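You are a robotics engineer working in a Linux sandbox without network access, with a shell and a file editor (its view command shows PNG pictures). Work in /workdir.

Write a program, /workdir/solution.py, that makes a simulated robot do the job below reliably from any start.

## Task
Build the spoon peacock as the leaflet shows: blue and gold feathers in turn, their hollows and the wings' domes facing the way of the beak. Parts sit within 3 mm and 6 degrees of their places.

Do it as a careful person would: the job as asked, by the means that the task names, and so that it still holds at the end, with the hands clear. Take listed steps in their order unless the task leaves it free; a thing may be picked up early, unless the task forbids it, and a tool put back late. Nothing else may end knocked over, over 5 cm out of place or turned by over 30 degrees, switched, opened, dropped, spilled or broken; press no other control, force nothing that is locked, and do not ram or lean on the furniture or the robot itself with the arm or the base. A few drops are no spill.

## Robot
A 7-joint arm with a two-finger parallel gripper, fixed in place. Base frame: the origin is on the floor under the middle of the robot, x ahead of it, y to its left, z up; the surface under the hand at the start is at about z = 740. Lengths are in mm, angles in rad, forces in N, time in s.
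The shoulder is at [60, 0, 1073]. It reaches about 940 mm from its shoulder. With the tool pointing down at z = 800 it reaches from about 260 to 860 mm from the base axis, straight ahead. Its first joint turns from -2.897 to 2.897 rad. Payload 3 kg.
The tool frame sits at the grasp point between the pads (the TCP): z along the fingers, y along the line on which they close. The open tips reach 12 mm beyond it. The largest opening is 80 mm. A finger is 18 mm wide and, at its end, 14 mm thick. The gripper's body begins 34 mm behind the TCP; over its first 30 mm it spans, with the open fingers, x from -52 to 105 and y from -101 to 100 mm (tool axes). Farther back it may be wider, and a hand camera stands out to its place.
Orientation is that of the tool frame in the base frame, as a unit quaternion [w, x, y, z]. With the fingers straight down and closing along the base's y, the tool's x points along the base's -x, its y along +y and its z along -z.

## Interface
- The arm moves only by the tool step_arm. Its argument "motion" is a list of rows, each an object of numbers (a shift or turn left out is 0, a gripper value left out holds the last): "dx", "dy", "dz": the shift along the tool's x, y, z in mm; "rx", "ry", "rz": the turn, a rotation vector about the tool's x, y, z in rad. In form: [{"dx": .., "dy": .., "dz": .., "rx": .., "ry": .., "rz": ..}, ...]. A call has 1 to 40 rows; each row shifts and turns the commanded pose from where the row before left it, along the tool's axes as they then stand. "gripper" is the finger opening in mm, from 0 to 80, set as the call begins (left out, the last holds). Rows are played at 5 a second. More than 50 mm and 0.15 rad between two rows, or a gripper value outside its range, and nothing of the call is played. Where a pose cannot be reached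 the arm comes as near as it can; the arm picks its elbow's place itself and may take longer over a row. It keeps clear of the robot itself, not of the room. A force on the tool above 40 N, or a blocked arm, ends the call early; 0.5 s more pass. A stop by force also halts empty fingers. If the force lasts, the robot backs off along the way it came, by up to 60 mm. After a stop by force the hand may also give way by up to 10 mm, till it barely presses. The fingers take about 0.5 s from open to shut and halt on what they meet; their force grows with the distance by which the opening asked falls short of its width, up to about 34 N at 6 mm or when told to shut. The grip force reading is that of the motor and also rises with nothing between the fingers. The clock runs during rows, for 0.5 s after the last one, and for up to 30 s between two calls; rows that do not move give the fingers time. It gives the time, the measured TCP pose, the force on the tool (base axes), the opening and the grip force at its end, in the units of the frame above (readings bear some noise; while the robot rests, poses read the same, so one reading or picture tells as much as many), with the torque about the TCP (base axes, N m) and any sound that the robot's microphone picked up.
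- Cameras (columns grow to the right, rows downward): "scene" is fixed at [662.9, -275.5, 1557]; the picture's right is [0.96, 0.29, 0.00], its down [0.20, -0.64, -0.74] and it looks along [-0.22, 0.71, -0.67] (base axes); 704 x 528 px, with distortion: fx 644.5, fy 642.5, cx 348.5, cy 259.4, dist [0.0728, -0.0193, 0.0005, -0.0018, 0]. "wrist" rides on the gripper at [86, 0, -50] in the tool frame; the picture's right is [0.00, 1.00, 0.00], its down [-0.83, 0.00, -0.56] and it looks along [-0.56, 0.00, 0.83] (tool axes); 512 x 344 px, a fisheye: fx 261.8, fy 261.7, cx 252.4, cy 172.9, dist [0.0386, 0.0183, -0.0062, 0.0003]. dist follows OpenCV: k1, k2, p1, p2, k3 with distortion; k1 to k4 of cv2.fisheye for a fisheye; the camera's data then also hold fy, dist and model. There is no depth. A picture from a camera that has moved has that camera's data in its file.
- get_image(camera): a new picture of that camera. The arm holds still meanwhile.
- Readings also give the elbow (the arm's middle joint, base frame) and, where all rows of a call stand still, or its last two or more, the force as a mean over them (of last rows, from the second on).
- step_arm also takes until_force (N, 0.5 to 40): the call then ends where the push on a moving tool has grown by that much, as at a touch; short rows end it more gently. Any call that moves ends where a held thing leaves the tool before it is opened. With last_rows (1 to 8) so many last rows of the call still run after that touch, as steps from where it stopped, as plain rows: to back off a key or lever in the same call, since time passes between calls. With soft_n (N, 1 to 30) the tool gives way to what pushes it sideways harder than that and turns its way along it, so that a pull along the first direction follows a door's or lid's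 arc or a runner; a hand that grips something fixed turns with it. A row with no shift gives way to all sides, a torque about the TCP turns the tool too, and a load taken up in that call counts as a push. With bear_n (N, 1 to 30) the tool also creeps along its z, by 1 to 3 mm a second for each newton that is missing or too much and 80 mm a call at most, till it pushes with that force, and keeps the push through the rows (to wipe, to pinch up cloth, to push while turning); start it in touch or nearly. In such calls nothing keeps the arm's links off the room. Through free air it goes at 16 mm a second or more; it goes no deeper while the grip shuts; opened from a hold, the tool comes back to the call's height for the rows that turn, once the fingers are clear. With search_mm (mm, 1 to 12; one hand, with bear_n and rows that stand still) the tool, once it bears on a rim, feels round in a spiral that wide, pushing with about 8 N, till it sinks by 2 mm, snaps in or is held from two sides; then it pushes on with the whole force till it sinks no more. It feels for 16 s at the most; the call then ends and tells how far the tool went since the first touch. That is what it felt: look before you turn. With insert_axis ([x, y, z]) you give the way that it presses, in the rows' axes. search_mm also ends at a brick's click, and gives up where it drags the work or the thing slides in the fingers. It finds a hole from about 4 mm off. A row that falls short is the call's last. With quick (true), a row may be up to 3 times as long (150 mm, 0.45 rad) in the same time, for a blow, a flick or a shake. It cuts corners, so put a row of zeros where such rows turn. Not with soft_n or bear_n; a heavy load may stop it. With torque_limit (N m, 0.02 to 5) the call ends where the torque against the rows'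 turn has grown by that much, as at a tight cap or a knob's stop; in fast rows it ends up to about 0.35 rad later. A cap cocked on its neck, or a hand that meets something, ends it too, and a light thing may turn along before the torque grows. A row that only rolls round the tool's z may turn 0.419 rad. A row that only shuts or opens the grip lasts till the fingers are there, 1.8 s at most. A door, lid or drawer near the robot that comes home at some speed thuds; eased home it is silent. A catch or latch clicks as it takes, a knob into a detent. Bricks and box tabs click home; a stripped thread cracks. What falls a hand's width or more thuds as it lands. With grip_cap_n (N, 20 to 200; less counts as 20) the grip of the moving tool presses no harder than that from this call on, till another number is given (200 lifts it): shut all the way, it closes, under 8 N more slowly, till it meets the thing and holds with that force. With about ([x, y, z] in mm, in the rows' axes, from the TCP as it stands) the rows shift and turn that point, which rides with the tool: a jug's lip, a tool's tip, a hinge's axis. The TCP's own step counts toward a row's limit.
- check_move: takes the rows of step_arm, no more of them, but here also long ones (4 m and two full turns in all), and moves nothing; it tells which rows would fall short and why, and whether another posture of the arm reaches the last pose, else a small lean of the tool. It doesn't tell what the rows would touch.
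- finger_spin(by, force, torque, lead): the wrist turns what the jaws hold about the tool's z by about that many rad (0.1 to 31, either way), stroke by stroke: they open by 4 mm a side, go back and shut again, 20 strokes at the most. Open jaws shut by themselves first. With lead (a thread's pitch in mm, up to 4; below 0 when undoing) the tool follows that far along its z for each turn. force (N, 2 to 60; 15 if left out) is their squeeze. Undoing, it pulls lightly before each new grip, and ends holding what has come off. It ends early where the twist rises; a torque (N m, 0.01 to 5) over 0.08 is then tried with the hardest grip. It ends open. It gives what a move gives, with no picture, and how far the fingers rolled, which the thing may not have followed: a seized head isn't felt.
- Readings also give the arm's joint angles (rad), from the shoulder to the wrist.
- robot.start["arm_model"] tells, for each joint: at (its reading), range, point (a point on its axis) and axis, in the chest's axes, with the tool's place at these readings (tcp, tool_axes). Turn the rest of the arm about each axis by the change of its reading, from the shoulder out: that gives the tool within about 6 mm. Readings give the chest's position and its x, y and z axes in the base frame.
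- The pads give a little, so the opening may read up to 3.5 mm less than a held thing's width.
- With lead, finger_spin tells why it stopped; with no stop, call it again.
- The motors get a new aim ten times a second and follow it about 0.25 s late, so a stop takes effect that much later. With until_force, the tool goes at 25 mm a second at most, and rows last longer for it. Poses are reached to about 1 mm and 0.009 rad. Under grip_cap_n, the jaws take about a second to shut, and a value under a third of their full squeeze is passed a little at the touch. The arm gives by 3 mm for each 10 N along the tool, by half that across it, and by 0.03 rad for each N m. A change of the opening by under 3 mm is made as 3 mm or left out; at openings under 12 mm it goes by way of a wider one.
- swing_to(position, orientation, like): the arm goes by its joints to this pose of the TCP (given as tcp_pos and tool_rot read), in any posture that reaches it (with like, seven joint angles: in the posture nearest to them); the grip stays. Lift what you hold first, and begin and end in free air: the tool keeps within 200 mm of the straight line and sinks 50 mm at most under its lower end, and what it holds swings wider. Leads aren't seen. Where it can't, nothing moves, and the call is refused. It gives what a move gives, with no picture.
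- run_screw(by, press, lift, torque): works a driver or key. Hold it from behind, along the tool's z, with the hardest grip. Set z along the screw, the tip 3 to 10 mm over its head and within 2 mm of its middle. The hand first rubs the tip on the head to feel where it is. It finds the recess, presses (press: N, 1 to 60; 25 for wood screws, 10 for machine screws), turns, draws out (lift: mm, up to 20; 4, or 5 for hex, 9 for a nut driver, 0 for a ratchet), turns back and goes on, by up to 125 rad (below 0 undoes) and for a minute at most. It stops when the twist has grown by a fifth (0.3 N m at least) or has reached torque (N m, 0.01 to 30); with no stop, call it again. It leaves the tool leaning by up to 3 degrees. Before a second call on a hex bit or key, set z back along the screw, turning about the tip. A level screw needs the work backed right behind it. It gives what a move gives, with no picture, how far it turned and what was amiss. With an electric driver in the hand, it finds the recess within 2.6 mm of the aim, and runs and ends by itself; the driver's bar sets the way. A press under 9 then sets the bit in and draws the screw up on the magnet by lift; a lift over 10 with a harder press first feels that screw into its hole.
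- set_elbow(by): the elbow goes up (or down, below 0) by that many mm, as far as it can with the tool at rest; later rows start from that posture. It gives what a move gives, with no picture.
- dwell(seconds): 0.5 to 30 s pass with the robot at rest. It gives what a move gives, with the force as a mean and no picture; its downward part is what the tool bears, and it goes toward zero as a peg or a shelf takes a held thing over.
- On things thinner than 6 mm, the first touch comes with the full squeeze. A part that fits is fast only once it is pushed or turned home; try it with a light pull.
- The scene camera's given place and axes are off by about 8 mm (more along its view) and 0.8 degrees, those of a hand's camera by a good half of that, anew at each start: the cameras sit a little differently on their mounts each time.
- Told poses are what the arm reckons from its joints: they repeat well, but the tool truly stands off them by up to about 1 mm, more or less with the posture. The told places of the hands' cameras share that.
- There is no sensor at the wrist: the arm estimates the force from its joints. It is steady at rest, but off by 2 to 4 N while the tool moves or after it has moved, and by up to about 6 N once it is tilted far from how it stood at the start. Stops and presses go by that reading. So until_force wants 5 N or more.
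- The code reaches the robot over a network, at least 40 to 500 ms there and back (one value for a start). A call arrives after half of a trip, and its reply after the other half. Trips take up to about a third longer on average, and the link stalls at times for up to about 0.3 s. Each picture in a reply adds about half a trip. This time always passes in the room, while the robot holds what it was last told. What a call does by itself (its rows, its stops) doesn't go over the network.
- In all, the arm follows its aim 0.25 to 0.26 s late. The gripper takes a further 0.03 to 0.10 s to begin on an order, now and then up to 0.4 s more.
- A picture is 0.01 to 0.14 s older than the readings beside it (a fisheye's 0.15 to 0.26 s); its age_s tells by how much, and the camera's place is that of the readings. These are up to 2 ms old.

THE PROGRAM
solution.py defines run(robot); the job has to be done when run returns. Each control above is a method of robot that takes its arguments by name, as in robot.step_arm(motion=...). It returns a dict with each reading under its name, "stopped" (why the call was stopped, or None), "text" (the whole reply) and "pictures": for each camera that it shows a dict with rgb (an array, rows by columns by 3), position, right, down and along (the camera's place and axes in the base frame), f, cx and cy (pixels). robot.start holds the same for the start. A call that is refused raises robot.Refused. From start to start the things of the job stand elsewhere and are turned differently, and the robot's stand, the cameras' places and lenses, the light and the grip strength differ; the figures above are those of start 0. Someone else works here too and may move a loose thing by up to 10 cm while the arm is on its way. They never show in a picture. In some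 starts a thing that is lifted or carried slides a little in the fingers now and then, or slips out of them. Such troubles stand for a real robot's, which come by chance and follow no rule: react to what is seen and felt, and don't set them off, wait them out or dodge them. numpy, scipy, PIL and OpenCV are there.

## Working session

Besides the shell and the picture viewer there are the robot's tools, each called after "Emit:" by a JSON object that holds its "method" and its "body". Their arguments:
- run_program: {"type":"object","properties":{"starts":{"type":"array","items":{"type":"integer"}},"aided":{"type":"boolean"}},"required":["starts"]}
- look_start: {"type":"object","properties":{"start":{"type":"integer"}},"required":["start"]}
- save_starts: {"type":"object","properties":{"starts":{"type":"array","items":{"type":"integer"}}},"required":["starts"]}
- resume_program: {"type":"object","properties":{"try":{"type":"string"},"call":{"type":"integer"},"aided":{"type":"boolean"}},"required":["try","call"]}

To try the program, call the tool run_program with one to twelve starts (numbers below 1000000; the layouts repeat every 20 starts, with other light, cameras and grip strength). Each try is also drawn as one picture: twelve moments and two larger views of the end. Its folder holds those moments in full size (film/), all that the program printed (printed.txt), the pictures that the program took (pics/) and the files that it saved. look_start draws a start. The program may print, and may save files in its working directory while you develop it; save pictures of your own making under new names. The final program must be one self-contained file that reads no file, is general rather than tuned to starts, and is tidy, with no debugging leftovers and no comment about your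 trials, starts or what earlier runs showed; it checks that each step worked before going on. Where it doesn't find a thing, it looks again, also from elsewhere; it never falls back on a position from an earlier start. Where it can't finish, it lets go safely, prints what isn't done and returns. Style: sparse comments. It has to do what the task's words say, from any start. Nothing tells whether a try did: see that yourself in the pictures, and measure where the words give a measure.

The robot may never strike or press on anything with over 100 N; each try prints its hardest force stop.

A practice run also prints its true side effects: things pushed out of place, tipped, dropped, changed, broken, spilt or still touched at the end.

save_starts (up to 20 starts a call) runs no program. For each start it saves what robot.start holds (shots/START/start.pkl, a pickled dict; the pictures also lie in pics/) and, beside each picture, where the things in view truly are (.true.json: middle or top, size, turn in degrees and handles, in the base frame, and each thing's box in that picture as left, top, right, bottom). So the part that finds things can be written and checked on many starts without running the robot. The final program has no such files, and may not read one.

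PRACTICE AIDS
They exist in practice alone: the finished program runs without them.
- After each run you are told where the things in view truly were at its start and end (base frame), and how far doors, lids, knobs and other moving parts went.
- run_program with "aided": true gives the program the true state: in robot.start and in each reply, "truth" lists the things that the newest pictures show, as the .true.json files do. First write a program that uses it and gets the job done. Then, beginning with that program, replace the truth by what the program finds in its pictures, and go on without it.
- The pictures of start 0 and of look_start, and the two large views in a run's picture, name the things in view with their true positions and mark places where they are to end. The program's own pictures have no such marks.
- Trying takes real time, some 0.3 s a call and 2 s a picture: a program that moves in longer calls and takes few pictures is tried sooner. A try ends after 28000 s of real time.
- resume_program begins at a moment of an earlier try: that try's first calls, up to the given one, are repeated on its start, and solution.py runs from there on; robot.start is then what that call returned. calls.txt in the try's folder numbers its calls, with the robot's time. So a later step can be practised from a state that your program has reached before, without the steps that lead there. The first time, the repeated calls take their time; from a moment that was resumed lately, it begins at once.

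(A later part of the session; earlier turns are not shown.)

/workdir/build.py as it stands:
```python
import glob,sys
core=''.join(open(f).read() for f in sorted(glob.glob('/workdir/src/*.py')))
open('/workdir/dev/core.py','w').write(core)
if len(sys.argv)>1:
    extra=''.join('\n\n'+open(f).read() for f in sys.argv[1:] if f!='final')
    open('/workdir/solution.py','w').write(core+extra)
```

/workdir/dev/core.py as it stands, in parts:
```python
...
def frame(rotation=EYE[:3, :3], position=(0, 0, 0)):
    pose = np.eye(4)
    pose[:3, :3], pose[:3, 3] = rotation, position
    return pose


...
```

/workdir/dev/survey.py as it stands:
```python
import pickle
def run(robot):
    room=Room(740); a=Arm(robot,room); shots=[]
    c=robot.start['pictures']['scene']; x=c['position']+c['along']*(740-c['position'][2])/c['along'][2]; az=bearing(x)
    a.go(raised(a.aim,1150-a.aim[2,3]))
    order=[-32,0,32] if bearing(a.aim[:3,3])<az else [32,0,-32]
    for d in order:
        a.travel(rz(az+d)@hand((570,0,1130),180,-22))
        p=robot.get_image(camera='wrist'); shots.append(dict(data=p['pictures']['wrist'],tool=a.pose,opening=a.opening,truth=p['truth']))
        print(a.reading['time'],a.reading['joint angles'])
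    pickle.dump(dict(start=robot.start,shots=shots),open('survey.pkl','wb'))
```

Emit:
{"method": "run_program", "body": {"starts": [0,1,2,3,4,5,6,7,8,9], "aided": true}}

```text
start 0: the program ran to its end; ended at 15 s after 7 calls; force stops 0; side effects: none; picture: runs/014_start0/film.png
truly, at the start (base frame, mm): peacock plinth middle [395.0, 388.0, 780.0], turned -53.0 degrees; tail fan middle [695.0, 269.0, 803.0], turned -45.0 degrees; blue feather middle [201.0, 720.0, 812.0], turned -41.0 degrees; gold feather middle [167.0, 643.0, 812.0], turned -41.0 degrees; blue feather middle [239.0, 687.0, 812.0], turned -41.0 degrees; gold feather middle [205.0, 610.0, 812.0], turned -41.0 degrees; blue feather middle [276.0, 654.0, 812.0], turned -41.0 degrees; gold feather middle [243.0, 577.0, 812.0], turned -41.0 degrees; blue feather middle [314.0, 621.0, 812.0], turned -41.0 degrees; leg tube middle [631.0, 242.0, 777.0], turned -45.0 degrees; leg tube middle [666.0, 206.0, 777.0], turned -45.0 degrees; peacock body middle [604.0, 334.0, 795.0], turned -45.0 degrees; wing middle [507.0, 253.0, 785.0], turned -45.0 degrees; wing middle [546.0, 214.0, 785.0], turned -45.0 degrees; peacock neck middle [812.0, 304.0, 747.0], turned 104.0 degrees; crest middle [584.0, 181.0, 769.0], turned -45.0 degrees
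truly, at the end (base frame, mm): peacock plinth middle [395.0, 388.0, 780.0], turned -53.0 degrees; tail fan middle [695.0, 269.0, 803.0], turned -45.0 degrees; blue feather middle [201.0, 720.0, 812.0], turned -41.0 degrees; gold feather middle [167.0, 643.0, 812.0], turned -41.0 degrees; blue feather middle [239.0, 687.0, 812.0], turned -41.0 degrees; gold feather middle [205.0, 610.0, 812.0], turned -41.0 degrees; blue feather middle [276.0, 654.0, 812.0], turned -41.0 degrees; gold feather middle [243.0, 577.0, 812.0], turned -41.0 degrees; blue feather middle [314.0, 621.0, 812.0], turned -41.0 degrees; leg tube middle [631.0, 242.0, 777.0], turned -45.0 degrees; leg tube middle [666.0, 206.0, 777.0], turned -45.0 degrees; peacock body middle [604.0, 334.0, 795.0], turned -45.0 degrees; wing middle [507.0, 253.0, 785.0], turned -45.0 degrees; wing middle [546.0, 214.0, 785.0], turned -45.0 degrees; peacock neck middle [812.0, 304.0, 747.0], turned 104.0 degrees; crest middle [584.0, 181.0, 769.0], turned -45.0 degrees
6.7 [1.585, 0.302, 0.052, 1.468, 0.023, 1.751, 0.103]
10.5 [1.204, 0.197, -0.162, 1.62, 0.054, 1.712, 0.059]
14.3 [0.958, 0.14, -0.531, 1.716, 0.068, 1.693, -0.009]

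start 1: the program ran to its end; ended at 11 s after 7 calls; force stops 0; side effects: none; picture: runs/014_start1/film.png
truly, at the start (base frame, mm): peacock plinth middle [571.0, -95.0, 780.0], turned 28.0 degrees; tail fan middle [598.0, -373.0, 803.0], turned -88.0 degrees; blue feather middle [498.0, 217.0, 812.0], turned -60.0 degrees; gold feather middle [441.0, 156.0, 812.0], turned -60.0 degrees; blue feather middle [523.0, 174.0, 812.0], turned -60.0 degrees; gold feather middle [466.0, 112.0, 812.0], turned -60.0 degrees; blue feather middle [548.0, 131.0, 812.0], turned -60.0 degrees; gold feather middle [491.0, 69.0, 812.0], turned -60.0 degrees; blue feather middle [573.0, 87.0, 812.0], turned -60.0 degrees; leg tube middle [533.0, -350.0, 777.0], turned -88.0 degrees; leg tube middle [534.0, -400.0, 777.0], turned -88.0 degrees; peacock body middle [575.0, -264.0, 795.0], turned -88.0 degrees; wing middle [450.0, -258.0, 785.0], turned -88.0 degrees; wing middle [451.0, -313.0, 785.0], turned -88.0 degrees; peacock neck middle [361.0, -124.0, 747.0], turned 123.0 degrees; crest middle [457.0, -363.0, 769.0], turned -88.0 degrees
truly, at the end (base frame, mm): peacock plinth middle [571.0, -95.0, 780.0], turned 28.0 degrees; tail fan middle [598.0, -373.0, 803.0], turned -88.0 degrees; blue feather middle [498.0, 217.0, 812.0], turned -60.0 degrees; gold feather middle [441.0, 156.0, 812.0], turned -60.0 degrees; blue feather middle [523.0, 174.0, 812.0], turned -60.0 degrees; gold feather middle [466.0, 112.0, 812.0], turned -60.0 degrees; blue feather middle [548.0, 131.0, 812.0], turned -60.0 degrees; gold feather middle [491.0, 69.0, 812.0], turned -60.0 degrees; blue feather middle [573.0, 87.0, 812.0], turned -60.0 degrees;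 leg tube middle [533.0, -350.0, 777.0], turned -88.0 degrees; leg tube middle [534.0, -400.0, 777.0], turned -88.0 degrees; peacock body middle [575.0, -264.0, 795.0], turned -88.0 degrees; wing middle [450.0, -258.0, 785.0], turned -88.0 degrees; wing middle [451.0, -313.0, 785.0], turned -88.0 degrees; peacock neck middle [361.0, -124.0, 747.0], turned 123.0 degrees; crest middle [457.0, -363.0, 769.0], turned -88.0 degrees
4.2 [-0.403, 0.148, -0.316, 1.691, 0.017, 1.691, -0.091]
7.7 [-0.079, 0.096, -0.005, 1.747, -0.003, 1.677, -0.007]
11.0 [0.239, 0.129, 0.309, 1.716, -0.016, 1.682, 0.075]

start 2: the program ran to its end; ended at 12 s after 7 calls; force stops 0; side effects: none; picture: runs/014_start2/film.png
truly, at the start (base frame, mm): peacock plinth middle [586.0, 64.0, 780.0], turned -98.0 degrees; tail fan middle [568.0, -288.0, 803.0], turned -104.0 degrees; blue feather middle [661.0, 332.0, 812.0], turned -105.0 degrees; gold feather middle [577.0, 328.0, 812.0], turned -105.0 degrees; blue feather middle [648.0, 283.0, 812.0], turned -105.0 degrees; gold feather middle [564.0, 279.0, 812.0], turned -105.0 degrees; blue feather middle [635.0, 235.0, 812.0], turned -105.0 degrees; gold feather middle [552.0, 231.0, 812.0], turned -105.0 degrees; blue feather middle [623.0, 186.0, 812.0], turned -105.0 degrees; leg tube middle [511.0, -248.0, 777.0], turned -104.0 degrees; leg tube middle [499.0, -296.0, 777.0], turned -104.0 degrees; peacock body middle [576.0, -177.0, 795.0], turned -104.0 degrees; wing middle [457.0, -136.0, 785.0], turned -104.0 degrees; wing middle [443.0, -189.0, 785.0], turned -104.0 degrees; peacock neck middle [353.0, 14.0, 747.0], turned -83.0 degrees; crest middle [435.0, -239.0, 769.0], turned -104.0 degrees
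truly, at the end (base frame, mm): peacock plinth middle [586.0, 64.0, 780.0], turned -98.0 degrees; tail fan middle [568.0, -288.0, 803.0], turned -104.0 degrees; blue feather middle [661.0, 332.0, 812.0], turned -105.0 degrees; gold feather middle [577.0, 328.0, 812.0], turned -105.0 degrees; blue feather middle [648.0, 283.0, 812.0], turned -105.0 degrees; gold feather middle [564.0, 279.0, 812.0], turned -105.0 degrees; blue feather middle [635.0, 235.0, 812.0], turned -105.0 degrees; gold feather middle [552.0, 231.0, 812.0], turned -105.0 degrees; blue feather middle [623.0, 186.0, 812.0], turned -105.0 degrees; leg tube middle [511.0, -248.0, 777.0], turned -104.0 degrees; leg tube middle [499.0, -296.0, 777.0], turned -104.0 degrees; peacock body middle [576.0, -177.0, 795.0], turned -104.0 degrees; wing middle [457.0, -136.0, 785.0], turned -104.0 degrees; wing middle [443.0, -189.0, 785.0], turned -104.0 degrees; peacock neck middle [353.0, 14.0, 747.0], turned -83.0 degrees; crest middle [435.0, -239.0, 769.0], turned -104.0 degrees
4.7 [-0.267, 0.129, -0.26, 1.71, 0.01, 1.691, -0.068]
8.4 [0.051, 0.103, 0.054, 1.742, 0.0, 1.679, 0.01]
11.8 [0.368, 0.152, 0.372, 1.688, -0.023, 1.689, 0.094]

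start 3: the program ran to its end; ended at 12 s after 7 calls; force stops 0; side effects: none; picture: runs/014_start3/film.png
truly, at the start (base frame, mm): peacock plinth middle [539.0, 323.0, 780.0], turned 156.0 degrees; tail fan middle [776.0, 90.0, 803.0], turned -48.0 degrees; blue feather middle [416.0, 631.0, 812.0], turned -72.0 degrees; gold feather middle [348.0, 582.0, 812.0], turned -72.0 degrees; blue feather middle [431.0, 583.0, 812.0], turned -72.0 degrees; gold feather middle [363.0, 535.0, 812.0], turned -72.0 degrees; blue feather middle [447.0, 535.0, 812.0], turned -72.0 degrees; gold feather middle [378.0, 487.0, 812.0], turned -72.0 degrees; blue feather middle [462.0, 488.0, 812.0], turned -72.0 degrees; leg tube middle [711.0, 64.0, 777.0], turned -48.0 degrees; leg tube middle [744.0, 27.0, 777.0], turned -48.0 degrees; peacock body middle [687.0, 158.0, 795.0], turned -48.0 degrees; wing middle [587.0, 81.0, 785.0], turned -48.0 degrees; wing middle [624.0, 40.0, 785.0], turned -48.0 degrees; peacock neck middle [699.0, 308.0, 747.0], turned 174.0 degrees; crest middle [662.0, 6.0, 769.0], turned -48.0 degrees
truly, at the end (base frame, mm): peacock plinth middle [539.0, 323.0, 780.0], turned 156.0 degrees; tail fan middle [776.0, 90.0, 803.0], turned -48.0 degrees; blue feather middle [416.0, 631.0, 812.0], turned -72.0 degrees; gold feather middle [348.0, 582.0, 812.0], turned -72.0 degrees; blue feather middle [431.0, 583.0, 812.0], turned -72.0 degrees; gold feather middle [363.0, 535.0, 812.0], turned -72.0 degrees; blue feather middle [447.0, 535.0, 812.0], turned -72.0 degrees; gold feather middle [378.0, 487.0, 812.0], turned -72.0 degrees; blue feather middle [462.0, 488.0, 812.0], turned -72.0 degrees; leg tube middle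 [711.0, 64.0, 777.0], turned -48.0 degrees; leg tube middle [744.0, 27.0, 777.0], turned -48.0 degrees; peacock body middle [687.0, 158.0, 795.0], turned -48.0 degrees; wing middle [587.0, 81.0, 785.0], turned -48.0 degrees; wing middle [624.0, 40.0, 785.0], turned -48.0 degrees; peacock neck middle [699.0, 308.0, 747.0], turned 174.0 degrees; crest middle [662.0, 6.0, 769.0], turned -48.0 degrees
4.2 [0.134, 0.099, -0.145, 1.749, 0.009, 1.676, -0.012]
7.9 [0.435, 0.131, 0.185, 1.709, -0.002, 1.684, 0.072]
11.6 [0.756, 0.241, 0.503, 1.593, -0.059, 1.716, 0.159]

start 4: the program ran to its end; ended at 12 s after 7 calls; force stops 0; side effects: none; picture: runs/014_start4/film.png
truly, at the start (base frame, mm): peacock plinth middle [421.0, 546.0, 780.0], turned 17.0 degrees; tail fan middle [678.0, 270.0, 803.0], turned -51.0 degrees; blue feather middle [158.0, 559.0, 812.0], turned -32.0 degrees; gold feather middle [137.0, 478.0, 812.0], turned -32.0 degrees; blue feather middle [201.0, 533.0, 812.0], turned -32.0 degrees; gold feather middle [180.0, 452.0, 812.0], turned -32.0 degrees; blue feather middle [243.0, 507.0, 812.0], turned -32.0 degrees; gold feather middle [223.0, 426.0, 812.0], turned -32.0 degrees; blue feather middle [286.0, 481.0, 812.0], turned -32.0 degrees; leg tube middle [612.0, 248.0, 777.0], turned -51.0 degrees; leg tube middle [643.0, 209.0, 777.0], turned -51.0 degrees; peacock body middle [593.0, 342.0, 795.0], turned -51.0 degrees; wing middle [489.0, 271.0, 785.0], turned -51.0 degrees; wing middle [524.0, 228.0, 785.0], turned -51.0 degrees; peacock neck middle [336.0, 366.0, 747.0], turned -173.0 degrees; crest middle [559.0, 193.0, 769.0], turned -51.0 degrees
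truly, at the end (base frame, mm): peacock plinth middle [421.0, 546.0, 780.0], turned 17.0 degrees; tail fan middle [678.0, 270.0, 803.0], turned -51.0 degrees; blue feather middle [158.0, 559.0, 812.0], turned -32.0 degrees; gold feather middle [137.0, 478.0, 812.0], turned -32.0 degrees; blue feather middle [201.0, 533.0, 812.0], turned -32.0 degrees; gold feather middle [180.0, 452.0, 812.0], turned -32.0 degrees; blue feather middle [243.0, 507.0, 812.0], turned -32.0 degrees; gold feather middle [223.0, 426.0, 812.0], turned -32.0 degrees; blue feather middle [286.0, 481.0, 812.0], turned -32.0 degrees; leg tube middle [612.0, 248.0, 777.0], turned -51.0 degrees; leg tube middle [643.0, 209.0, 777.0], turned -51.0 degrees; peacock body middle [593.0, 342.0, 795.0], turned -51.0 degrees; wing middle [489.0, 271.0, 785.0], turned -51.0 degrees; wing middle [524.0, 228.0, 785.0], turned -51.0 degrees; peacock neck middle [336.0, 366.0, 747.0], turned -173.0 degrees; crest middle [559.0, 193.0, 769.0], turned -51.0 degrees
3.9 [0.408, 0.108, -0.155, 1.737, 0.023, 1.684, 0.01]
7.7 [0.7, 0.162, 0.183, 1.665, 0.0, 1.696, 0.086]
11.6 [1.079, 0.286, 0.433, 1.522, -0.059, 1.738, 0.166]

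start 5: the program ran to its end; ended at 13 s after 7 calls; force stops 0; side effects: none; picture: runs/014_start5/film.png
truly, at the start (base frame, mm): peacock plinth middle [583.0, -132.0, 780.0], turned 140.0 degrees; tail fan middle [587.0, -429.0, 803.0], turned -69.0 degrees; blue feather middle [517.0, 216.0, 812.0], turned -65.0 degrees; gold feather middle [455.0, 160.0, 812.0], turned -65.0 degrees; blue feather middle [538.0, 171.0, 812.0], turned -65.0 degrees; gold feather middle [476.0, 114.0, 812.0], turned -65.0 degrees; blue feather middle [559.0, 125.0, 812.0], turned -65.0 degrees; gold feather middle [497.0, 69.0, 812.0], turned -65.0 degrees; blue feather middle [580.0, 80.0, 812.0], turned -65.0 degrees; leg tube middle [517.0, -429.0, 777.0], turned -69.0 degrees; leg tube middle [535.0, -476.0, 777.0], turned -69.0 degrees; peacock body middle [529.0, -333.0, 795.0], turned -69.0 degrees; wing middle [409.0, -369.0, 785.0], turned -69.0 degrees; wing middle [428.0, -420.0, 785.0], turned -69.0 degrees; peacock neck middle [410.0, -222.0, 747.0], turned -60.0 degrees; crest middle [450.0, -465.0, 769.0], turned -69.0 degrees
truly, at the end (base frame, mm): peacock plinth middle [583.0, -132.0, 780.0], turned 140.0 degrees; tail fan middle [587.0, -429.0, 803.0], turned -69.0 degrees; blue feather middle [517.0, 216.0, 812.0], turned -65.0 degrees; gold feather middle [455.0, 160.0, 812.0], turned -65.0 degrees; blue feather middle [538.0, 171.0, 812.0], turned -65.0 degrees; gold feather middle [476.0, 114.0, 812.0], turned -65.0 degrees; blue feather middle [559.0, 125.0, 812.0], turned -65.0 degrees; gold feather middle [497.0, 69.0, 812.0], turned -65.0 degrees; blue feather middle [580.0, 80.0, 812.0], turned -65.0 degrees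; leg tube middle [517.0, -429.0, 777.0], turned -69.0 degrees; leg tube middle [535.0, -476.0, 777.0], turned -69.0 degrees; peacock body middle [529.0, -333.0, 795.0], turned -69.0 degrees; wing middle [409.0, -369.0, 785.0], turned -69.0 degrees; wing middle [428.0, -420.0, 785.0], turned -69.0 degrees; peacock neck middle [410.0, -222.0, 747.0], turned -60.0 degrees; crest middle [450.0, -465.0, 769.0], turned -69.0 degrees
5.4 [-0.379, 0.202, -0.592, 1.653, 0.061, 1.703, -0.147]
9.2 [-0.049, 0.115, -0.274, 1.731, 0.012, 1.684, -0.051]
12.8 [0.257, 0.108, 0.052, 1.735, 0.007, 1.679, 0.031]

start 6: the program ran to its end; ended at 12 s after 7 calls; force stops 0; side effects: none; picture: runs/014_start6/film.png
truly, at the start (base frame, mm): peacock plinth middle [507.0, 480.0, 780.0], turned 86.0 degrees; tail fan middle [728.0, 308.0, 803.0], turned -22.0 degrees; blue feather middle [195.0, 538.0, 812.0], turned -39.0 degrees; gold feather middle [164.0, 460.0, 812.0], turned -39.0 degrees; blue feather middle [234.0, 506.0, 812.0], turned -39.0 degrees; gold feather middle [203.0, 428.0, 812.0], turned -39.0 degrees; blue feather middle [273.0, 475.0, 812.0], turned -39.0 degrees; gold feather middle [242.0, 397.0, 812.0], turned -39.0 degrees; blue feather middle [312.0, 443.0, 812.0], turned -39.0 degrees; leg tube middle [680.0, 257.0, 777.0], turned -22.0 degrees; leg tube middle [727.0, 239.0, 777.0], turned -22.0 degrees; peacock body middle [618.0, 330.0, 795.0], turned -22.0 degrees; wing middle [562.0, 218.0, 785.0], turned -22.0 degrees; wing middle [614.0, 197.0, 785.0], turned -22.0 degrees; peacock neck middle [388.0, 144.0, 747.0], turned 47.0 degrees; crest middle [662.0, 183.0, 769.0], turned -22.0 degrees
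truly, at the end (base frame, mm): peacock plinth middle [507.0, 480.0, 780.0], turned 86.0 degrees; tail fan middle [728.0, 308.0, 803.0], turned -22.0 degrees; blue feather middle [195.0, 538.0, 812.0], turned -39.0 degrees; gold feather middle [164.0, 460.0, 812.0], turned -39.0 degrees; blue feather middle [234.0, 506.0, 812.0], turned -39.0 degrees; gold feather middle [203.0, 428.0, 812.0], turned -39.0 degrees; blue feather middle [273.0, 475.0, 812.0], turned -39.0 degrees; gold feather middle [242.0, 397.0, 812.0], turned -39.0 degrees; blue feather middle [312.0, 443.0, 812.0], turned -39.0 degrees; leg tube middle [680.0, 257.0, 777.0], turned -22.0 degrees; leg tube middle [727.0, 239.0, 777.0], turned -22.0 degrees; peacock body middle [618.0, 330.0, 795.0], turned -22.0 degrees; wing middle [562.0, 218.0, 785.0], turned -22.0 degrees; wing middle [614.0, 197.0, 785.0], turned -22.0 degrees; peacock neck middle [388.0, 144.0, 747.0], turned 47.0 degrees; crest middle [662.0, 183.0, 769.0], turned -22.0 degrees
5.2 [1.466, 0.269, -0.014, 1.517, 0.042, 1.74, 0.084]
8.7 [1.098, 0.168, -0.243, 1.662, 0.058, 1.7, 0.038]
12.2 [0.831, 0.127, -0.595, 1.737, 0.066, 1.684, -0.03]

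start 7: the program ran to its end; ended at 15 s after 7 calls; force stops 0; side effects: none; picture: runs/014_start7/film.png
truly, at the start (base frame, mm): peacock plinth middle [604.0, 356.0, 780.0], turned -69.0 degrees; tail fan middle [885.0, 270.0, 803.0], turned -28.0 degrees; blue feather middle [380.0, 667.0, 812.0], turned -36.0 degrees; gold feather middle [353.0, 588.0, 812.0], turned -36.0 degrees; blue feather middle [420.0, 638.0, 812.0], turned -36.0 degrees; gold feather middle [394.0, 559.0, 812.0], turned -36.0 degrees; blue feather middle [461.0, 609.0, 812.0], turned -36.0 degrees; gold feather middle [434.0, 529.0, 812.0], turned -36.0 degrees; blue feather middle [501.0, 580.0, 812.0], turned -36.0 degrees; leg tube middle [833.0, 225.0, 777.0], turned -28.0 degrees; leg tube middle [877.0, 201.0, 777.0], turned -28.0 degrees; peacock body middle [779.0, 304.0, 795.0], turned -28.0 degrees; wing middle [711.0, 198.0, 785.0], turned -28.0 degrees; wing middle [760.0, 172.0, 785.0], turned -28.0 degrees; peacock neck middle [594.0, 186.0, 747.0], turned -129.0 degrees; crest middle [806.0, 153.0, 769.0], turned -28.0 degrees
truly, at the end (base frame, mm): peacock plinth middle [604.0, 356.0, 780.0], turned -69.0 degrees; tail fan middle [885.0, 270.0, 803.0], turned -28.0 degrees; blue feather middle [380.0, 667.0, 812.0], turned -36.0 degrees; gold feather middle [353.0, 588.0, 812.0], turned -36.0 degrees; blue feather middle [420.0, 638.0, 812.0], turned -36.0 degrees; gold feather middle [394.0, 559.0, 812.0], turned -36.0 degrees; blue feather middle [461.0, 609.0, 812.0], turned -36.0 degrees; gold feather middle [434.0, 529.0, 812.0], turned -36.0 degrees; blue feather middle [501.0, 580.0, 812.0], turned -36.0 degrees; leg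 tube middle [833.0, 225.0, 777.0], turned -28.0 degrees; leg tube middle [877.0, 201.0, 777.0], turned -28.0 degrees; peacock body middle [779.0, 304.0, 795.0], turned -28.0 degrees; wing middle [711.0, 198.0, 785.0], turned -28.0 degrees; wing middle [760.0, 172.0, 785.0], turned -28.0 degrees; peacock neck middle [594.0, 186.0, 747.0], turned -129.0 degrees; crest middle [806.0, 153.0, 769.0], turned -28.0 degrees
6.1 [0.993, 0.227, 0.253, 1.583, -0.014, 1.719, 0.122]
10.2 [0.641, 0.133, -0.017, 1.702, 0.023, 1.686, 0.049]
14.3 [0.382, 0.106, -0.387, 1.744, 0.033, 1.679, -0.03]

start 8: the program ran to its end; ended at 15 s after 7 calls; force stops 0; side effects: none; picture: runs/014_start8/film.png
truly, at the start (base frame, mm): peacock plinth middle [598.0, 406.0, 780.0], turned -108.0 degrees; tail fan middle [810.0, 235.0, 803.0], turned -53.0 degrees; blue feather middle [397.0, 607.0, 812.0], turned -73.0 degrees; gold feather middle [327.0, 560.0, 812.0], turned -73.0 degrees; blue feather middle [411.0, 559.0, 812.0], turned -73.0 degrees; gold feather middle [342.0, 512.0, 812.0], turned -73.0 degrees; blue feather middle [426.0, 512.0, 812.0], turned -73.0 degrees; gold feather middle [357.0, 464.0, 812.0], turned -73.0 degrees; blue feather middle [440.0, 464.0, 812.0], turned -73.0 degrees; leg tube middle [743.0, 215.0, 777.0], turned -53.0 degrees; leg tube middle [773.0, 176.0, 777.0], turned -53.0 degrees; peacock body middle [728.0, 310.0, 795.0], turned -53.0 degrees; wing middle [622.0, 243.0, 785.0], turned -53.0 degrees; wing middle [655.0, 199.0, 785.0], turned -53.0 degrees; peacock neck middle [533.0, 100.0, 747.0], turned -72.0 degrees; crest middle [689.0, 162.0, 769.0], turned -53.0 degrees
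truly, at the end (base frame, mm): peacock plinth middle [598.0, 406.0, 780.0], turned -108.0 degrees; tail fan middle [810.0, 235.0, 803.0], turned -53.0 degrees; blue feather middle [397.0, 607.0, 812.0], turned -73.0 degrees; gold feather middle [327.0, 560.0, 812.0], turned -73.0 degrees; blue feather middle [411.0, 559.0, 812.0], turned -73.0 degrees; gold feather middle [342.0, 512.0, 812.0], turned -73.0 degrees; blue feather middle [426.0, 512.0, 812.0], turned -73.0 degrees; gold feather middle [357.0, 464.0, 812.0], turned -73.0 degrees; blue feather middle [440.0, 464.0, 812.0], turned -73.0 degrees; leg tube middle [743.0, 215.0, 777.0], turned -53.0 degrees; leg tube middle [773.0, 176.0, 777.0], turned -53.0 degrees; peacock body middle [728.0, 310.0, 795.0], turned -53.0 degrees; wing middle [622.0, 243.0, 785.0], turned -53.0 degrees; wing middle [655.0, 199.0, 785.0], turned -53.0 degrees; peacock neck middle [533.0, 100.0, 747.0], turned -72.0 degrees; crest middle [689.0, 162.0, 769.0], turned -53.0 degrees
6.3 [0.942, 0.232, 0.323, 1.581, -0.026, 1.719, 0.131]
10.4 [0.59, 0.134, 0.049, 1.7, 0.014, 1.691, 0.058]
14.7 [0.325, 0.105, -0.318, 1.747, 0.028, 1.677, -0.023]

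start 9: the program ran to its end; ended at 12 s after 7 calls; force stops 0; side effects: none; picture: runs/014_start9/film.png
truly, at the start (base frame, mm): peacock plinth middle [625.0, 107.0, 780.0], turned -109.0 degrees; tail fan middle [562.0, -430.0, 803.0], turned -98.0 degrees; blue feather middle [402.0, 163.0, 812.0], turned -53.0 degrees; gold feather middle [353.0, 95.0, 812.0], turned -53.0 degrees; blue feather middle [432.0, 123.0, 812.0], turned -53.0 degrees; gold feather middle [383.0, 55.0, 812.0], turned -53.0 degrees; blue feather middle [462.0, 84.0, 812.0], turned -53.0 degrees; gold feather middle [413.0, 15.0, 812.0], turned -53.0 degrees; blue feather middle [492.0, 44.0, 812.0], turned -53.0 degrees; leg tube middle [501.0, -396.0, 777.0], turned -98.0 degrees; leg tube middle [494.0, -446.0, 777.0], turned -98.0 degrees; peacock body middle [557.0, -318.0, 795.0], turned -98.0 degrees; wing middle [434.0, -291.0, 785.0], turned -98.0 degrees; wing middle [427.0, -346.0, 785.0], turned -98.0 degrees; peacock neck middle [339.0, -436.0, 747.0], turned -145.0 degrees; crest middle [424.0, -396.0, 769.0], turned -98.0 degrees
truly, at the end (base frame, mm): peacock plinth middle [625.0, 107.0, 780.0], turned -109.0 degrees; tail fan middle [562.0, -430.0, 803.0], turned -98.0 degrees; blue feather middle [402.0, 163.0, 812.0], turned -53.0 degrees; gold feather middle [353.0, 95.0, 812.0], turned -53.0 degrees; blue feather middle [432.0, 123.0, 812.0], turned -53.0 degrees; gold feather middle [383.0, 55.0, 812.0], turned -53.0 degrees; blue feather middle [462.0, 84.0, 812.0], turned -53.0 degrees; gold feather middle [413.0, 15.0, 812.0], turned -53.0 degrees; blue feather middle [492.0, 44.0, 812.0], turned -53.0 degrees; leg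 tube middle [501.0, -396.0, 777.0], turned -98.0 degrees; leg tube middle [494.0, -446.0, 777.0], turned -98.0 degrees; peacock body middle [557.0, -318.0, 795.0], turned -98.0 degrees; wing middle [434.0, -291.0, 785.0], turned -98.0 degrees; wing middle [427.0, -346.0, 785.0], turned -98.0 degrees; peacock neck middle [339.0, -436.0, 747.0], turned -145.0 degrees; crest middle [424.0, -396.0, 769.0], turned -98.0 degrees
4.7 [0.204, 0.117, 0.244, 1.726, -0.012, 1.681, 0.056]
8.4 [-0.112, 0.101, -0.075, 1.744, 0.002, 1.679, -0.023]
12.0 [-0.428, 0.166, -0.393, 1.674, 0.023, 1.695, -0.105]
```

```bash
cd /workdir
sed -i '/print(a.reading/d' dev/survey.py; python build.py dev/survey.py
```

```text
(no output)
```

Emit:
{"method": "run_program", "body": {"starts": [30,31,32,33,34,35,36,37,38,39], "aided": true}}

```text
start 30: the program ran to its end; ended at 13 s after 7 calls; force stops 0; side effects: none; picture: runs/015_start30/film.png
truly, at the start (base frame, mm): peacock plinth middle [307.0, 387.0, 780.0], turned -109.0 degrees; tail fan middle [538.0, 209.0, 803.0], turned -46.0 degrees; blue feather middle [217.0, 711.0, 812.0], turned -52.0 degrees; gold feather middle [170.0, 642.0, 812.0], turned -52.0 degrees; blue feather middle [248.0, 672.0, 812.0], turned -52.0 degrees; gold feather middle [201.0, 603.0, 812.0], turned -52.0 degrees; blue feather middle [279.0, 633.0, 812.0], turned -52.0 degrees; gold feather middle [232.0, 563.0, 812.0], turned -52.0 degrees; blue feather middle [310.0, 593.0, 812.0], turned -52.0 degrees; leg tube middle [474.0, 181.0, 777.0], turned -46.0 degrees; leg tube middle [509.0, 145.0, 777.0], turned -46.0 degrees; peacock body middle [447.0, 273.0, 795.0], turned -46.0 degrees; wing middle [350.0,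 193.0, 785.0], turned -46.0 degrees; wing middle [389.0, 153.0, 785.0], turned -46.0 degrees; peacock neck middle [716.0, 202.0, 747.0], turned 154.0 degrees; crest middle [427.0, 121.0, 769.0], turned -46.0 degrees
truly, at the end (base frame, mm): peacock plinth middle [307.0, 387.0, 780.0], turned -109.0 degrees; tail fan middle [538.0, 209.0, 803.0], turned -46.0 degrees; blue feather middle [217.0, 711.0, 812.0], turned -52.0 degrees; gold feather middle [170.0, 642.0, 812.0], turned -52.0 degrees; blue feather middle [248.0, 672.0, 812.0], turned -52.0 degrees; gold feather middle [201.0, 603.0, 812.0], turned -52.0 degrees; blue feather middle [279.0, 633.0, 812.0], turned -52.0 degrees; gold feather middle [232.0, 563.0, 812.0], turned -52.0 degrees; blue feather middle [310.0, 593.0, 812.0], turned -52.0 degrees; leg tube middle [474.0, 181.0, 777.0], turned -46.0 degrees; leg tube middle [509.0, 145.0, 777.0], turned -46.0 degrees; peacock body middle [447.0, 273.0, 795.0], turned -46.0 degrees; wing middle [350.0, 193.0, 785.0], turned -46.0 degrees; wing middle [389.0, 153.0, 785.0], turned -46.0 degrees; peacock neck middle [716.0, 202.0, 747.0], turned 154.0 degrees; crest middle [427.0, 121.0, 769.0], turned -46.0 degrees

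start 31: the program ran to its end; ended at 13 s after 7 calls; force stops 0; side effects: none; picture: runs/015_start31/film.png
truly, at the start (base frame, mm): peacock plinth middle [484.0, 347.0, 780.0], turned -139.0 degrees; tail fan middle [635.0, 140.0, 803.0], turned -45.0 degrees; blue feather middle [337.0, 624.0, 812.0], turned -67.0 degrees; gold feather middle [273.0, 570.0, 812.0], turned -67.0 degrees; blue feather middle [356.0, 578.0, 812.0], turned -67.0 degrees; gold feather middle [293.0, 524.0, 812.0], turned -67.0 degrees; blue feather middle [376.0, 532.0, 812.0], turned -67.0 degrees; gold feather middle [312.0, 478.0, 812.0], turned -67.0 degrees; blue feather middle [396.0, 486.0, 812.0], turned -67.0 degrees; leg tube middle [571.0, 112.0, 777.0], turned -45.0 degrees; leg tube middle [606.0, 76.0, 777.0], turned -45.0 degrees; peacock body middle [543.0, 204.0, 795.0], turned -45.0 degrees; wing middle [447.0, 123.0, 785.0], turned -45.0 degrees; wing middle [486.0, 84.0, 785.0], turned -45.0 degrees; peacock neck middle [682.0, 23.0, 747.0], turned 177.0 degrees; crest middle [524.0, 51.0, 769.0], turned -45.0 degrees
truly, at the end (base frame, mm): peacock plinth middle [484.0, 347.0, 780.0], turned -139.0 degrees; tail fan middle [635.0, 140.0, 803.0], turned -45.0 degrees; blue feather middle [337.0, 624.0, 812.0], turned -67.0 degrees; gold feather middle [273.0, 570.0, 812.0], turned -67.0 degrees; blue feather middle [356.0, 578.0, 812.0], turned -67.0 degrees; gold feather middle [293.0, 524.0, 812.0], turned -67.0 degrees; blue feather middle [376.0, 532.0, 812.0], turned -67.0 degrees; gold feather middle [312.0, 478.0, 812.0], turned -67.0 degrees; blue feather middle [396.0, 486.0, 812.0], turned -67.0 degrees; leg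 tube middle [571.0, 112.0, 777.0], turned -45.0 degrees; leg tube middle [606.0, 76.0, 777.0], turned -45.0 degrees; peacock body middle [543.0, 204.0, 795.0], turned -45.0 degrees; wing middle [447.0, 123.0, 785.0], turned -45.0 degrees; wing middle [486.0, 84.0, 785.0], turned -45.0 degrees; peacock neck middle [682.0, 23.0, 747.0], turned 177.0 degrees; parts block middle [553.0, 122.0, 765.0], turned -45.0 degrees

start 32: the program ran to its end; ended at 12 s after 7 calls; force stops 0; side effects: none; picture: runs/015_start32/film.png
truly, at the start (base frame, mm): peacock plinth middle [415.0, -124.0, 780.0], turned -59.0 degrees; tail fan middle [528.0, -427.0, 803.0], turned -80.0 degrees; blue feather middle [596.0, 206.0, 812.0], turned -96.0 degrees; gold feather middle [514.0, 189.0, 812.0], turned -96.0 degrees; blue feather middle [591.0, 156.0, 812.0], turned -96.0 degrees; gold feather middle [509.0, 140.0, 812.0], turned -96.0 degrees; blue feather middle [586.0, 106.0, 812.0], turned -96.0 degrees; gold feather middle [504.0, 90.0, 812.0], turned -96.0 degrees; blue feather middle [580.0, 56.0, 812.0], turned -96.0 degrees; leg tube middle [459.0, -413.0, 777.0], turned -80.0 degrees; leg tube middle [468.0, -463.0, 777.0], turned -80.0 degrees; peacock body middle [489.0, -322.0, 795.0], turned -80.0 degrees; wing middle [364.0, -334.0, 785.0], turned -80.0 degrees; wing middle [373.0, -388.0, 785.0], turned -80.0 degrees; peacock neck middle [547.0, -187.0, 747.0], turned 44.0 degrees; crest middle [387.0, -437.0, 769.0], turned -80.0 degrees
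truly, at the end (base frame, mm): peacock plinth middle [415.0, -124.0, 780.0], turned -59.0 degrees; tail fan middle [528.0, -427.0, 803.0], turned -80.0 degrees; blue feather middle [596.0, 206.0, 812.0], turned -96.0 degrees; gold feather middle [514.0, 189.0, 812.0], turned -96.0 degrees; blue feather middle [591.0, 156.0, 812.0], turned -96.0 degrees; gold feather middle [509.0, 140.0, 812.0], turned -96.0 degrees; blue feather middle [586.0, 106.0, 812.0], turned -96.0 degrees; gold feather middle [504.0, 90.0, 812.0], turned -96.0 degrees; blue feather middle [580.0, 56.0, 812.0], turned -96.0 degrees; leg tube middle [459.0, -413.0, 777.0], turned -80.0 degrees; leg tube middle [468.0, -463.0, 777.0], turned -80.0 degrees; peacock body middle [489.0, -322.0, 795.0], turned -80.0 degrees; wing middle [364.0, -334.0, 785.0], turned -80.0 degrees; wing middle [373.0, -388.0, 785.0], turned -80.0 degrees; peacock neck middle [547.0, -187.0, 747.0], turned 44.0 degrees; crest middle [387.0, -437.0, 769.0], turned -80.0 degrees

start 33: the program ran to its end; ended at 12 s after 7 calls; force stops 0; side effects: none; picture: runs/015_start33/film.png
truly, at the start (base frame, mm): peacock plinth middle [417.0, 340.0, 780.0], turned -91.0 degrees; tail fan middle [731.0, 221.0, 803.0], turned -49.0 degrees; blue feather middle [342.0, 688.0, 812.0], turned -61.0 degrees; gold feather middle [285.0, 627.0, 812.0], turned -61.0 degrees; blue feather middle [367.0, 644.0, 812.0], turned -61.0 degrees; gold feather middle [309.0, 583.0, 812.0], turned -61.0 degrees; blue feather middle [391.0, 601.0, 812.0], turned -61.0 degrees; gold feather middle [334.0, 540.0, 812.0], turned -61.0 degrees; blue feather middle [416.0, 557.0, 812.0], turned -61.0 degrees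; leg tube middle [666.0, 196.0, 777.0], turned -49.0 degrees; leg tube middle [699.0, 159.0, 777.0], turned -49.0 degrees; peacock body middle [643.0, 290.0, 795.0], turned -49.0 degrees; wing middle [543.0, 214.0, 785.0], turned -49.0 degrees; wing middle [579.0, 173.0, 785.0], turned -49.0 degrees; peacock neck middle [482.0, 79.0, 747.0], turned 5.0 degrees; crest middle [616.0, 139.0, 769.0], turned -49.0 degrees
truly, at the end (base frame, mm): peacock plinth middle [417.0, 340.0, 780.0], turned -91.0 degrees; tail fan middle [731.0, 221.0, 803.0], turned -49.0 degrees; blue feather middle [342.0, 688.0, 812.0], turned -61.0 degrees; gold feather middle [285.0, 627.0, 812.0], turned -61.0 degrees; blue feather middle [367.0, 644.0, 812.0], turned -61.0 degrees; gold feather middle [309.0, 583.0, 812.0], turned -61.0 degrees; blue feather middle [391.0, 601.0, 812.0], turned -61.0 degrees; gold feather middle [334.0, 540.0, 812.0], turned -61.0 degrees; blue feather middle [416.0, 557.0, 812.0], turned -61.0 degrees; leg tube middle [666.0, 196.0, 777.0], turned -49.0 degrees; leg tube middle [699.0, 159.0, 777.0], turned -49.0 degrees; peacock body middle [643.0, 290.0, 795.0], turned -49.0 degrees; wing middle [543.0, 214.0, 785.0], turned -49.0 degrees; wing middle [579.0, 173.0, 785.0], turned -49.0 degrees; peacock neck middle [482.0, 79.0, 747.0], turned 5.0 degrees; crest middle [616.0, 139.0, 769.0], turned -49.0 degrees

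start 34: the program ran to its end; ended at 15 s after 7 calls; force stops 0; side effects: none; picture: runs/015_start34/film.png
truly, at the start (base frame, mm): peacock plinth middle [407.0, 440.0, 780.0], turned 133.0 degrees; tail fan middle [730.0, 368.0, 803.0], turned -39.0 degrees; blue feather middle [231.0, 716.0, 812.0], turned -36.0 degrees; gold feather middle [205.0, 637.0, 812.0], turned -36.0 degrees; blue feather middle [272.0, 687.0, 812.0], turned -36.0 degrees; gold feather middle [245.0, 608.0, 812.0], turned -36.0 degrees; blue feather middle [312.0, 658.0, 812.0], turned -36.0 degrees; gold feather middle [285.0, 578.0, 812.0], turned -36.0 degrees; blue feather middle [353.0, 628.0, 812.0], turned -36.0 degrees; leg tube middle [670.0, 333.0, 777.0], turned -39.0 degrees; leg tube middle [709.0, 302.0, 777.0], turned -39.0 degrees; peacock body middle [632.0, 422.0, 795.0], turned -39.0 degrees; wing middle [546.0, 330.0, 785.0], turned -39.0 degrees; wing middle [589.0, 296.0, 785.0], turned -39.0 degrees; peacock neck middle [614.0, 134.0, 747.0], turned 110.0 degrees; crest middle [630.0, 268.0, 769.0], turned -39.0 degrees
truly, at the end (base frame, mm): peacock plinth middle [407.0, 440.0, 780.0], turned 133.0 degrees; tail fan middle [730.0, 368.0, 803.0], turned -39.0 degrees; blue feather middle [231.0, 716.0, 812.0], turned -36.0 degrees; gold feather middle [205.0, 637.0, 812.0], turned -36.0 degrees; blue feather middle [272.0, 687.0, 812.0], turned -36.0 degrees; gold feather middle [245.0, 608.0, 812.0], turned -36.0 degrees; blue feather middle [312.0, 658.0, 812.0], turned -36.0 degrees; gold feather middle [285.0, 578.0, 812.0], turned -36.0 degrees; blue feather middle [353.0, 628.0, 812.0], turned -36.0 degrees; leg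 tube middle [670.0, 333.0, 777.0], turned -39.0 degrees; leg tube middle [709.0, 302.0, 777.0], turned -39.0 degrees; peacock body middle [632.0, 422.0, 795.0], turned -39.0 degrees; wing middle [546.0, 330.0, 785.0], turned -39.0 degrees; wing middle [589.0, 296.0, 785.0], turned -39.0 degrees; peacock neck middle [614.0, 134.0, 747.0], turned 110.0 degrees; crest middle [630.0, 268.0, 769.0], turned -39.0 degrees

start 35: the program ran to its end; ended at 11 s after 7 calls; force stops 0; side effects: none; picture: runs/015_start35/film.png
truly, at the start (base frame, mm): peacock plinth middle [507.0, 300.0, 780.0], turned -90.0 degrees; tail fan middle [845.0, 178.0, 803.0], turned -39.0 degrees; blue feather middle [340.0, 553.0, 812.0], turned -75.0 degrees; gold feather middle [269.0, 509.0, 812.0], turned -75.0 degrees; blue feather middle [353.0, 505.0, 812.0], turned -75.0 degrees; gold feather middle [282.0, 461.0, 812.0], turned -75.0 degrees; blue feather middle [365.0, 457.0, 812.0], turned -75.0 degrees; gold feather middle [294.0, 412.0, 812.0], turned -75.0 degrees; blue feather middle [378.0, 408.0, 812.0], turned -75.0 degrees; leg tube middle [785.0, 143.0, 777.0], turned -39.0 degrees; leg tube middle [824.0, 111.0, 777.0], turned -39.0 degrees; peacock body middle [747.0, 231.0, 795.0], turned -39.0 degrees; wing middle [661.0, 140.0, 785.0], turned -39.0 degrees; wing middle [703.0, 106.0, 785.0], turned -39.0 degrees; peacock neck middle [591.0, 306.0, 747.0], turned 6.0 degrees; crest middle [745.0, 78.0, 769.0], turned -39.0 degrees
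truly, at the end (base frame, mm): peacock plinth middle [507.0, 300.0, 780.0], turned -90.0 degrees; tail fan middle [845.0, 178.0, 803.0], turned -39.0 degrees; blue feather middle [340.0, 553.0, 812.0], turned -75.0 degrees; gold feather middle [269.0, 509.0, 812.0], turned -75.0 degrees; blue feather middle [353.0, 505.0, 812.0], turned -75.0 degrees; gold feather middle [282.0, 461.0, 812.0], turned -75.0 degrees; blue feather middle [365.0, 457.0, 812.0], turned -75.0 degrees; gold feather middle [294.0, 412.0, 812.0], turned -75.0 degrees; blue feather middle [378.0, 408.0, 812.0], turned -75.0 degrees; leg tube middle [785.0, 143.0, 777.0], turned -39.0 degrees; leg tube middle [824.0, 111.0, 777.0], turned -39.0 degrees; peacock body middle [747.0, 231.0, 795.0], turned -39.0 degrees; wing middle [661.0, 140.0, 785.0], turned -39.0 degrees; wing middle [703.0, 106.0, 785.0], turned -39.0 degrees; peacock neck middle [591.0, 306.0, 747.0], turned 6.0 degrees; crest middle [745.0, 78.0, 769.0], turned -39.0 degrees

start 36: the program ran to its end; ended at 14 s after 7 calls; force stops 0; side effects: none; picture: runs/015_start36/film.png
truly, at the start (base frame, mm): peacock plinth middle [582.0, 441.0, 780.0], turned -163.0 degrees; tail fan middle [831.0, 282.0, 803.0], turned -39.0 degrees; blue feather middle [348.0, 727.0, 812.0], turned -23.0 degrees; gold feather middle [339.0, 644.0, 812.0], turned -23.0 degrees; blue feather middle [394.0, 707.0, 812.0], turned -23.0 degrees; gold feather middle [385.0, 624.0, 812.0], turned -23.0 degrees; blue feather middle [440.0, 687.0, 812.0], turned -23.0 degrees; gold feather middle [431.0, 604.0, 812.0], turned -23.0 degrees; blue feather middle [486.0, 668.0, 812.0], turned -23.0 degrees; leg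 tube middle [771.0, 248.0, 777.0], turned -39.0 degrees; leg tube middle [810.0, 216.0, 777.0], turned -39.0 degrees; peacock body middle [733.0, 336.0, 795.0], turned -39.0 degrees; wing middle [646.0, 245.0, 785.0], turned -39.0 degrees; wing middle [689.0, 210.0, 785.0], turned -39.0 degrees; peacock neck middle [556.0, 226.0, 747.0], turned 40.0 degrees; crest middle [731.0, 182.0, 769.0], turned -39.0 degrees
truly, at the end (base frame, mm): peacock plinth middle [582.0, 441.0, 780.0], turned -163.0 degrees; tail fan middle [831.0, 282.0, 803.0], turned -39.0 degrees; blue feather middle [348.0, 727.0, 812.0], turned -23.0 degrees; gold feather middle [339.0, 644.0, 812.0], turned -23.0 degrees; blue feather middle [394.0, 707.0, 812.0], turned -23.0 degrees; gold feather middle [385.0, 624.0, 812.0], turned -23.0 degrees; blue feather middle [440.0, 687.0, 812.0], turned -23.0 degrees; gold feather middle [431.0, 604.0, 812.0], turned -23.0 degrees; blue feather middle [486.0, 668.0, 812.0], turned -23.0 degrees; leg tube middle [771.0, 248.0, 777.0], turned -39.0 degrees; leg tube middle [810.0, 216.0, 777.0], turned -39.0 degrees; peacock body middle [733.0, 336.0, 795.0], turned -39.0 degrees; wing middle [646.0, 245.0, 785.0], turned -39.0 degrees; wing middle [689.0, 210.0, 785.0], turned -39.0 degrees; peacock neck middle [556.0, 226.0, 747.0], turned 40.0 degrees; crest middle [731.0, 182.0, 769.0], turned -39.0 degrees

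start 37: the program ran to its end; ended at 11 s after 7 calls; force stops 0; side effects: none; picture: runs/015_start37/film.png
truly, at the start (base frame, mm): peacock plinth middle [578.0, 380.0, 780.0], turned 128.0 degrees; tail fan middle [789.0, 152.0, 803.0], turned -53.0 degrees; blue feather middle [330.0, 596.0, 812.0], turned -54.0 degrees; gold feather middle [280.0, 528.0, 812.0], turned -54.0 degrees; blue feather middle [359.0, 556.0, 812.0], turned -54.0 degrees; gold feather middle [310.0, 488.0, 812.0], turned -54.0 degrees; blue feather middle [389.0, 515.0, 812.0], turned -54.0 degrees; gold feather middle [339.0, 448.0, 812.0], turned -54.0 degrees; blue feather middle [419.0, 475.0, 812.0], turned -54.0 degrees; leg tube middle [722.0, 132.0, 777.0], turned -53.0 degrees; leg tube middle [753.0, 93.0, 777.0], turned -53.0 degrees; peacock body middle [706.0, 227.0, 795.0], turned -53.0 degrees; wing middle [601.0, 159.0, 785.0], turned -53.0 degrees; wing middle [634.0, 115.0, 785.0], turned -53.0 degrees; peacock neck middle [785.0, 331.0, 747.0], turned -70.0 degrees; crest middle [668.0, 78.0, 769.0], turned -53.0 degrees
truly, at the end (base frame, mm): peacock plinth middle [578.0, 380.0, 780.0], turned 128.0 degrees; tail fan middle [789.0, 152.0, 803.0], turned -53.0 degrees; blue feather middle [330.0, 596.0, 812.0], turned -54.0 degrees; gold feather middle [280.0, 528.0, 812.0], turned -54.0 degrees; blue feather middle [359.0, 556.0, 812.0], turned -54.0 degrees; gold feather middle [310.0, 488.0, 812.0], turned -54.0 degrees; blue feather middle [389.0, 515.0, 812.0], turned -54.0 degrees; gold feather middle [339.0, 448.0, 812.0], turned -54.0 degrees; blue feather middle [419.0, 475.0, 812.0], turned -54.0 degrees; leg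 tube middle [722.0, 132.0, 777.0], turned -53.0 degrees; leg tube middle [753.0, 93.0, 777.0], turned -53.0 degrees; peacock body middle [706.0, 227.0, 795.0], turned -53.0 degrees; wing middle [601.0, 159.0, 785.0], turned -53.0 degrees; wing middle [634.0, 115.0, 785.0], turned -53.0 degrees; peacock neck middle [785.0, 331.0, 747.0], turned -70.0 degrees; crest middle [668.0, 78.0, 769.0], turned -53.0 degrees

start 38: the program ran to its end; ended at 12 s after 7 calls; force stops 0; side effects: none; picture: runs/015_start38/film.png
truly, at the start (base frame, mm): peacock plinth middle [492.0, 111.0, 780.0], turned -2.0 degrees; tail fan middle [661.0, -192.0, 803.0], turned -87.0 degrees; blue feather middle [474.0, 372.0, 812.0], turned -93.0 degrees; gold feather middle [392.0, 351.0, 812.0], turned -93.0 degrees; blue feather middle [471.0, 322.0, 812.0], turned -93.0 degrees; gold feather middle [389.0, 301.0, 812.0], turned -93.0 degrees; blue feather middle [468.0, 272.0, 812.0], turned -93.0 degrees; gold feather middle [387.0, 251.0, 812.0], turned -93.0 degrees; blue feather middle [465.0, 222.0, 812.0], turned -93.0 degrees; leg tube middle [595.0, -171.0, 777.0], turned -87.0 degrees; leg tube middle [598.0, -221.0, 777.0], turned -87.0 degrees; peacock body middle [635.0, -83.0, 795.0], turned -87.0 degrees; wing middle [509.0, -81.0, 785.0], turned -87.0 degrees; wing middle [512.0, -136.0, 785.0], turned -87.0 degrees; peacock neck middle [399.0, -241.0, 747.0], turned 133.0 degrees; crest middle [520.0, -185.0, 769.0], turned -87.0 degrees
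truly, at the end (base frame, mm): peacock plinth middle [492.0, 111.0, 780.0], turned -2.0 degrees; tail fan middle [661.0, -192.0, 803.0], turned -87.0 degrees; blue feather middle [474.0, 372.0, 812.0], turned -93.0 degrees; gold feather middle [392.0, 351.0, 812.0], turned -93.0 degrees; blue feather middle [471.0, 322.0, 812.0], turned -93.0 degrees; gold feather middle [389.0, 301.0, 812.0], turned -93.0 degrees; blue feather middle [468.0, 272.0, 812.0], turned -93.0 degrees; gold feather middle [387.0, 251.0, 812.0], turned -93.0 degrees; blue feather middle [465.0, 222.0, 812.0], turned -93.0 degrees; leg tube middle [595.0, -171.0, 777.0], turned -87.0 degrees; leg tube middle [598.0, -221.0, 777.0], turned -87.0 degrees; peacock body middle [635.0, -83.0, 795.0], turned -87.0 degrees; wing middle [509.0, -81.0, 785.0], turned -87.0 degrees; wing middle [512.0, -136.0, 785.0], turned -87.0 degrees; peacock neck middle [399.0, -241.0, 747.0], turned 133.0 degrees; crest middle [520.0, -185.0, 769.0], turned -87.0 degrees

start 39: the program ran to its end; ended at 13 s after 7 calls; force stops 0; side effects: none; picture: runs/015_start39/film.png
truly, at the start (base frame, mm): peacock plinth middle [467.0, 444.0, 780.0], turned 32.0 degrees; tail fan middle [670.0, 266.0, 803.0], turned -48.0 degrees; blue feather middle [261.0, 616.0, 812.0], turned -46.0 degrees; gold feather middle [221.0, 542.0, 812.0], turned -46.0 degrees; blue feather middle [296.0, 580.0, 812.0], turned -46.0 degrees; gold feather middle [256.0, 507.0, 812.0], turned -46.0 degrees; blue feather middle [331.0, 544.0, 812.0], turned -46.0 degrees; gold feather middle [291.0, 471.0, 812.0], turned -46.0 degrees; blue feather middle [366.0, 508.0, 812.0], turned -46.0 degrees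; leg tube middle [605.0, 241.0, 777.0], turned -48.0 degrees; leg tube middle [639.0, 204.0, 777.0], turned -48.0 degrees; peacock body middle [581.0, 334.0, 795.0], turned -48.0 degrees; wing middle [482.0, 257.0, 785.0], turned -48.0 degrees; wing middle [519.0, 216.0, 785.0], turned -48.0 degrees; peacock neck middle [369.0, 280.0, 747.0], turned -145.0 degrees; crest middle [556.0, 182.0, 769.0], turned -48.0 degrees
truly, at the end (base frame, mm): peacock plinth middle [467.0, 444.0, 780.0], turned 32.0 degrees; tail fan middle [670.0, 266.0, 803.0], turned -48.0 degrees; blue feather middle [261.0, 616.0, 812.0], turned -46.0 degrees; gold feather middle [221.0, 542.0, 812.0], turned -46.0 degrees; blue feather middle [296.0, 580.0, 812.0], turned -46.0 degrees; gold feather middle [256.0, 507.0, 812.0], turned -46.0 degrees; blue feather middle [331.0, 544.0, 812.0], turned -46.0 degrees; gold feather middle [291.0, 471.0, 812.0], turned -46.0 degrees; blue feather middle [366.0, 508.0, 812.0], turned -46.0 degrees; leg tube middle [605.0, 241.0, 777.0], turned -48.0 degrees; leg tube middle [639.0, 204.0, 777.0], turned -48.0 degrees; peacock body middle [581.0, 334.0, 795.0], turned -48.0 degrees; wing middle [482.0, 257.0, 785.0], turned -48.0 degrees; wing middle [519.0, 216.0, 785.0], turned -48.0 degrees; peacock neck middle [369.0, 280.0, 747.0], turned -145.0 degrees; crest middle [556.0, 182.0, 769.0], turned -48.0 degrees
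```

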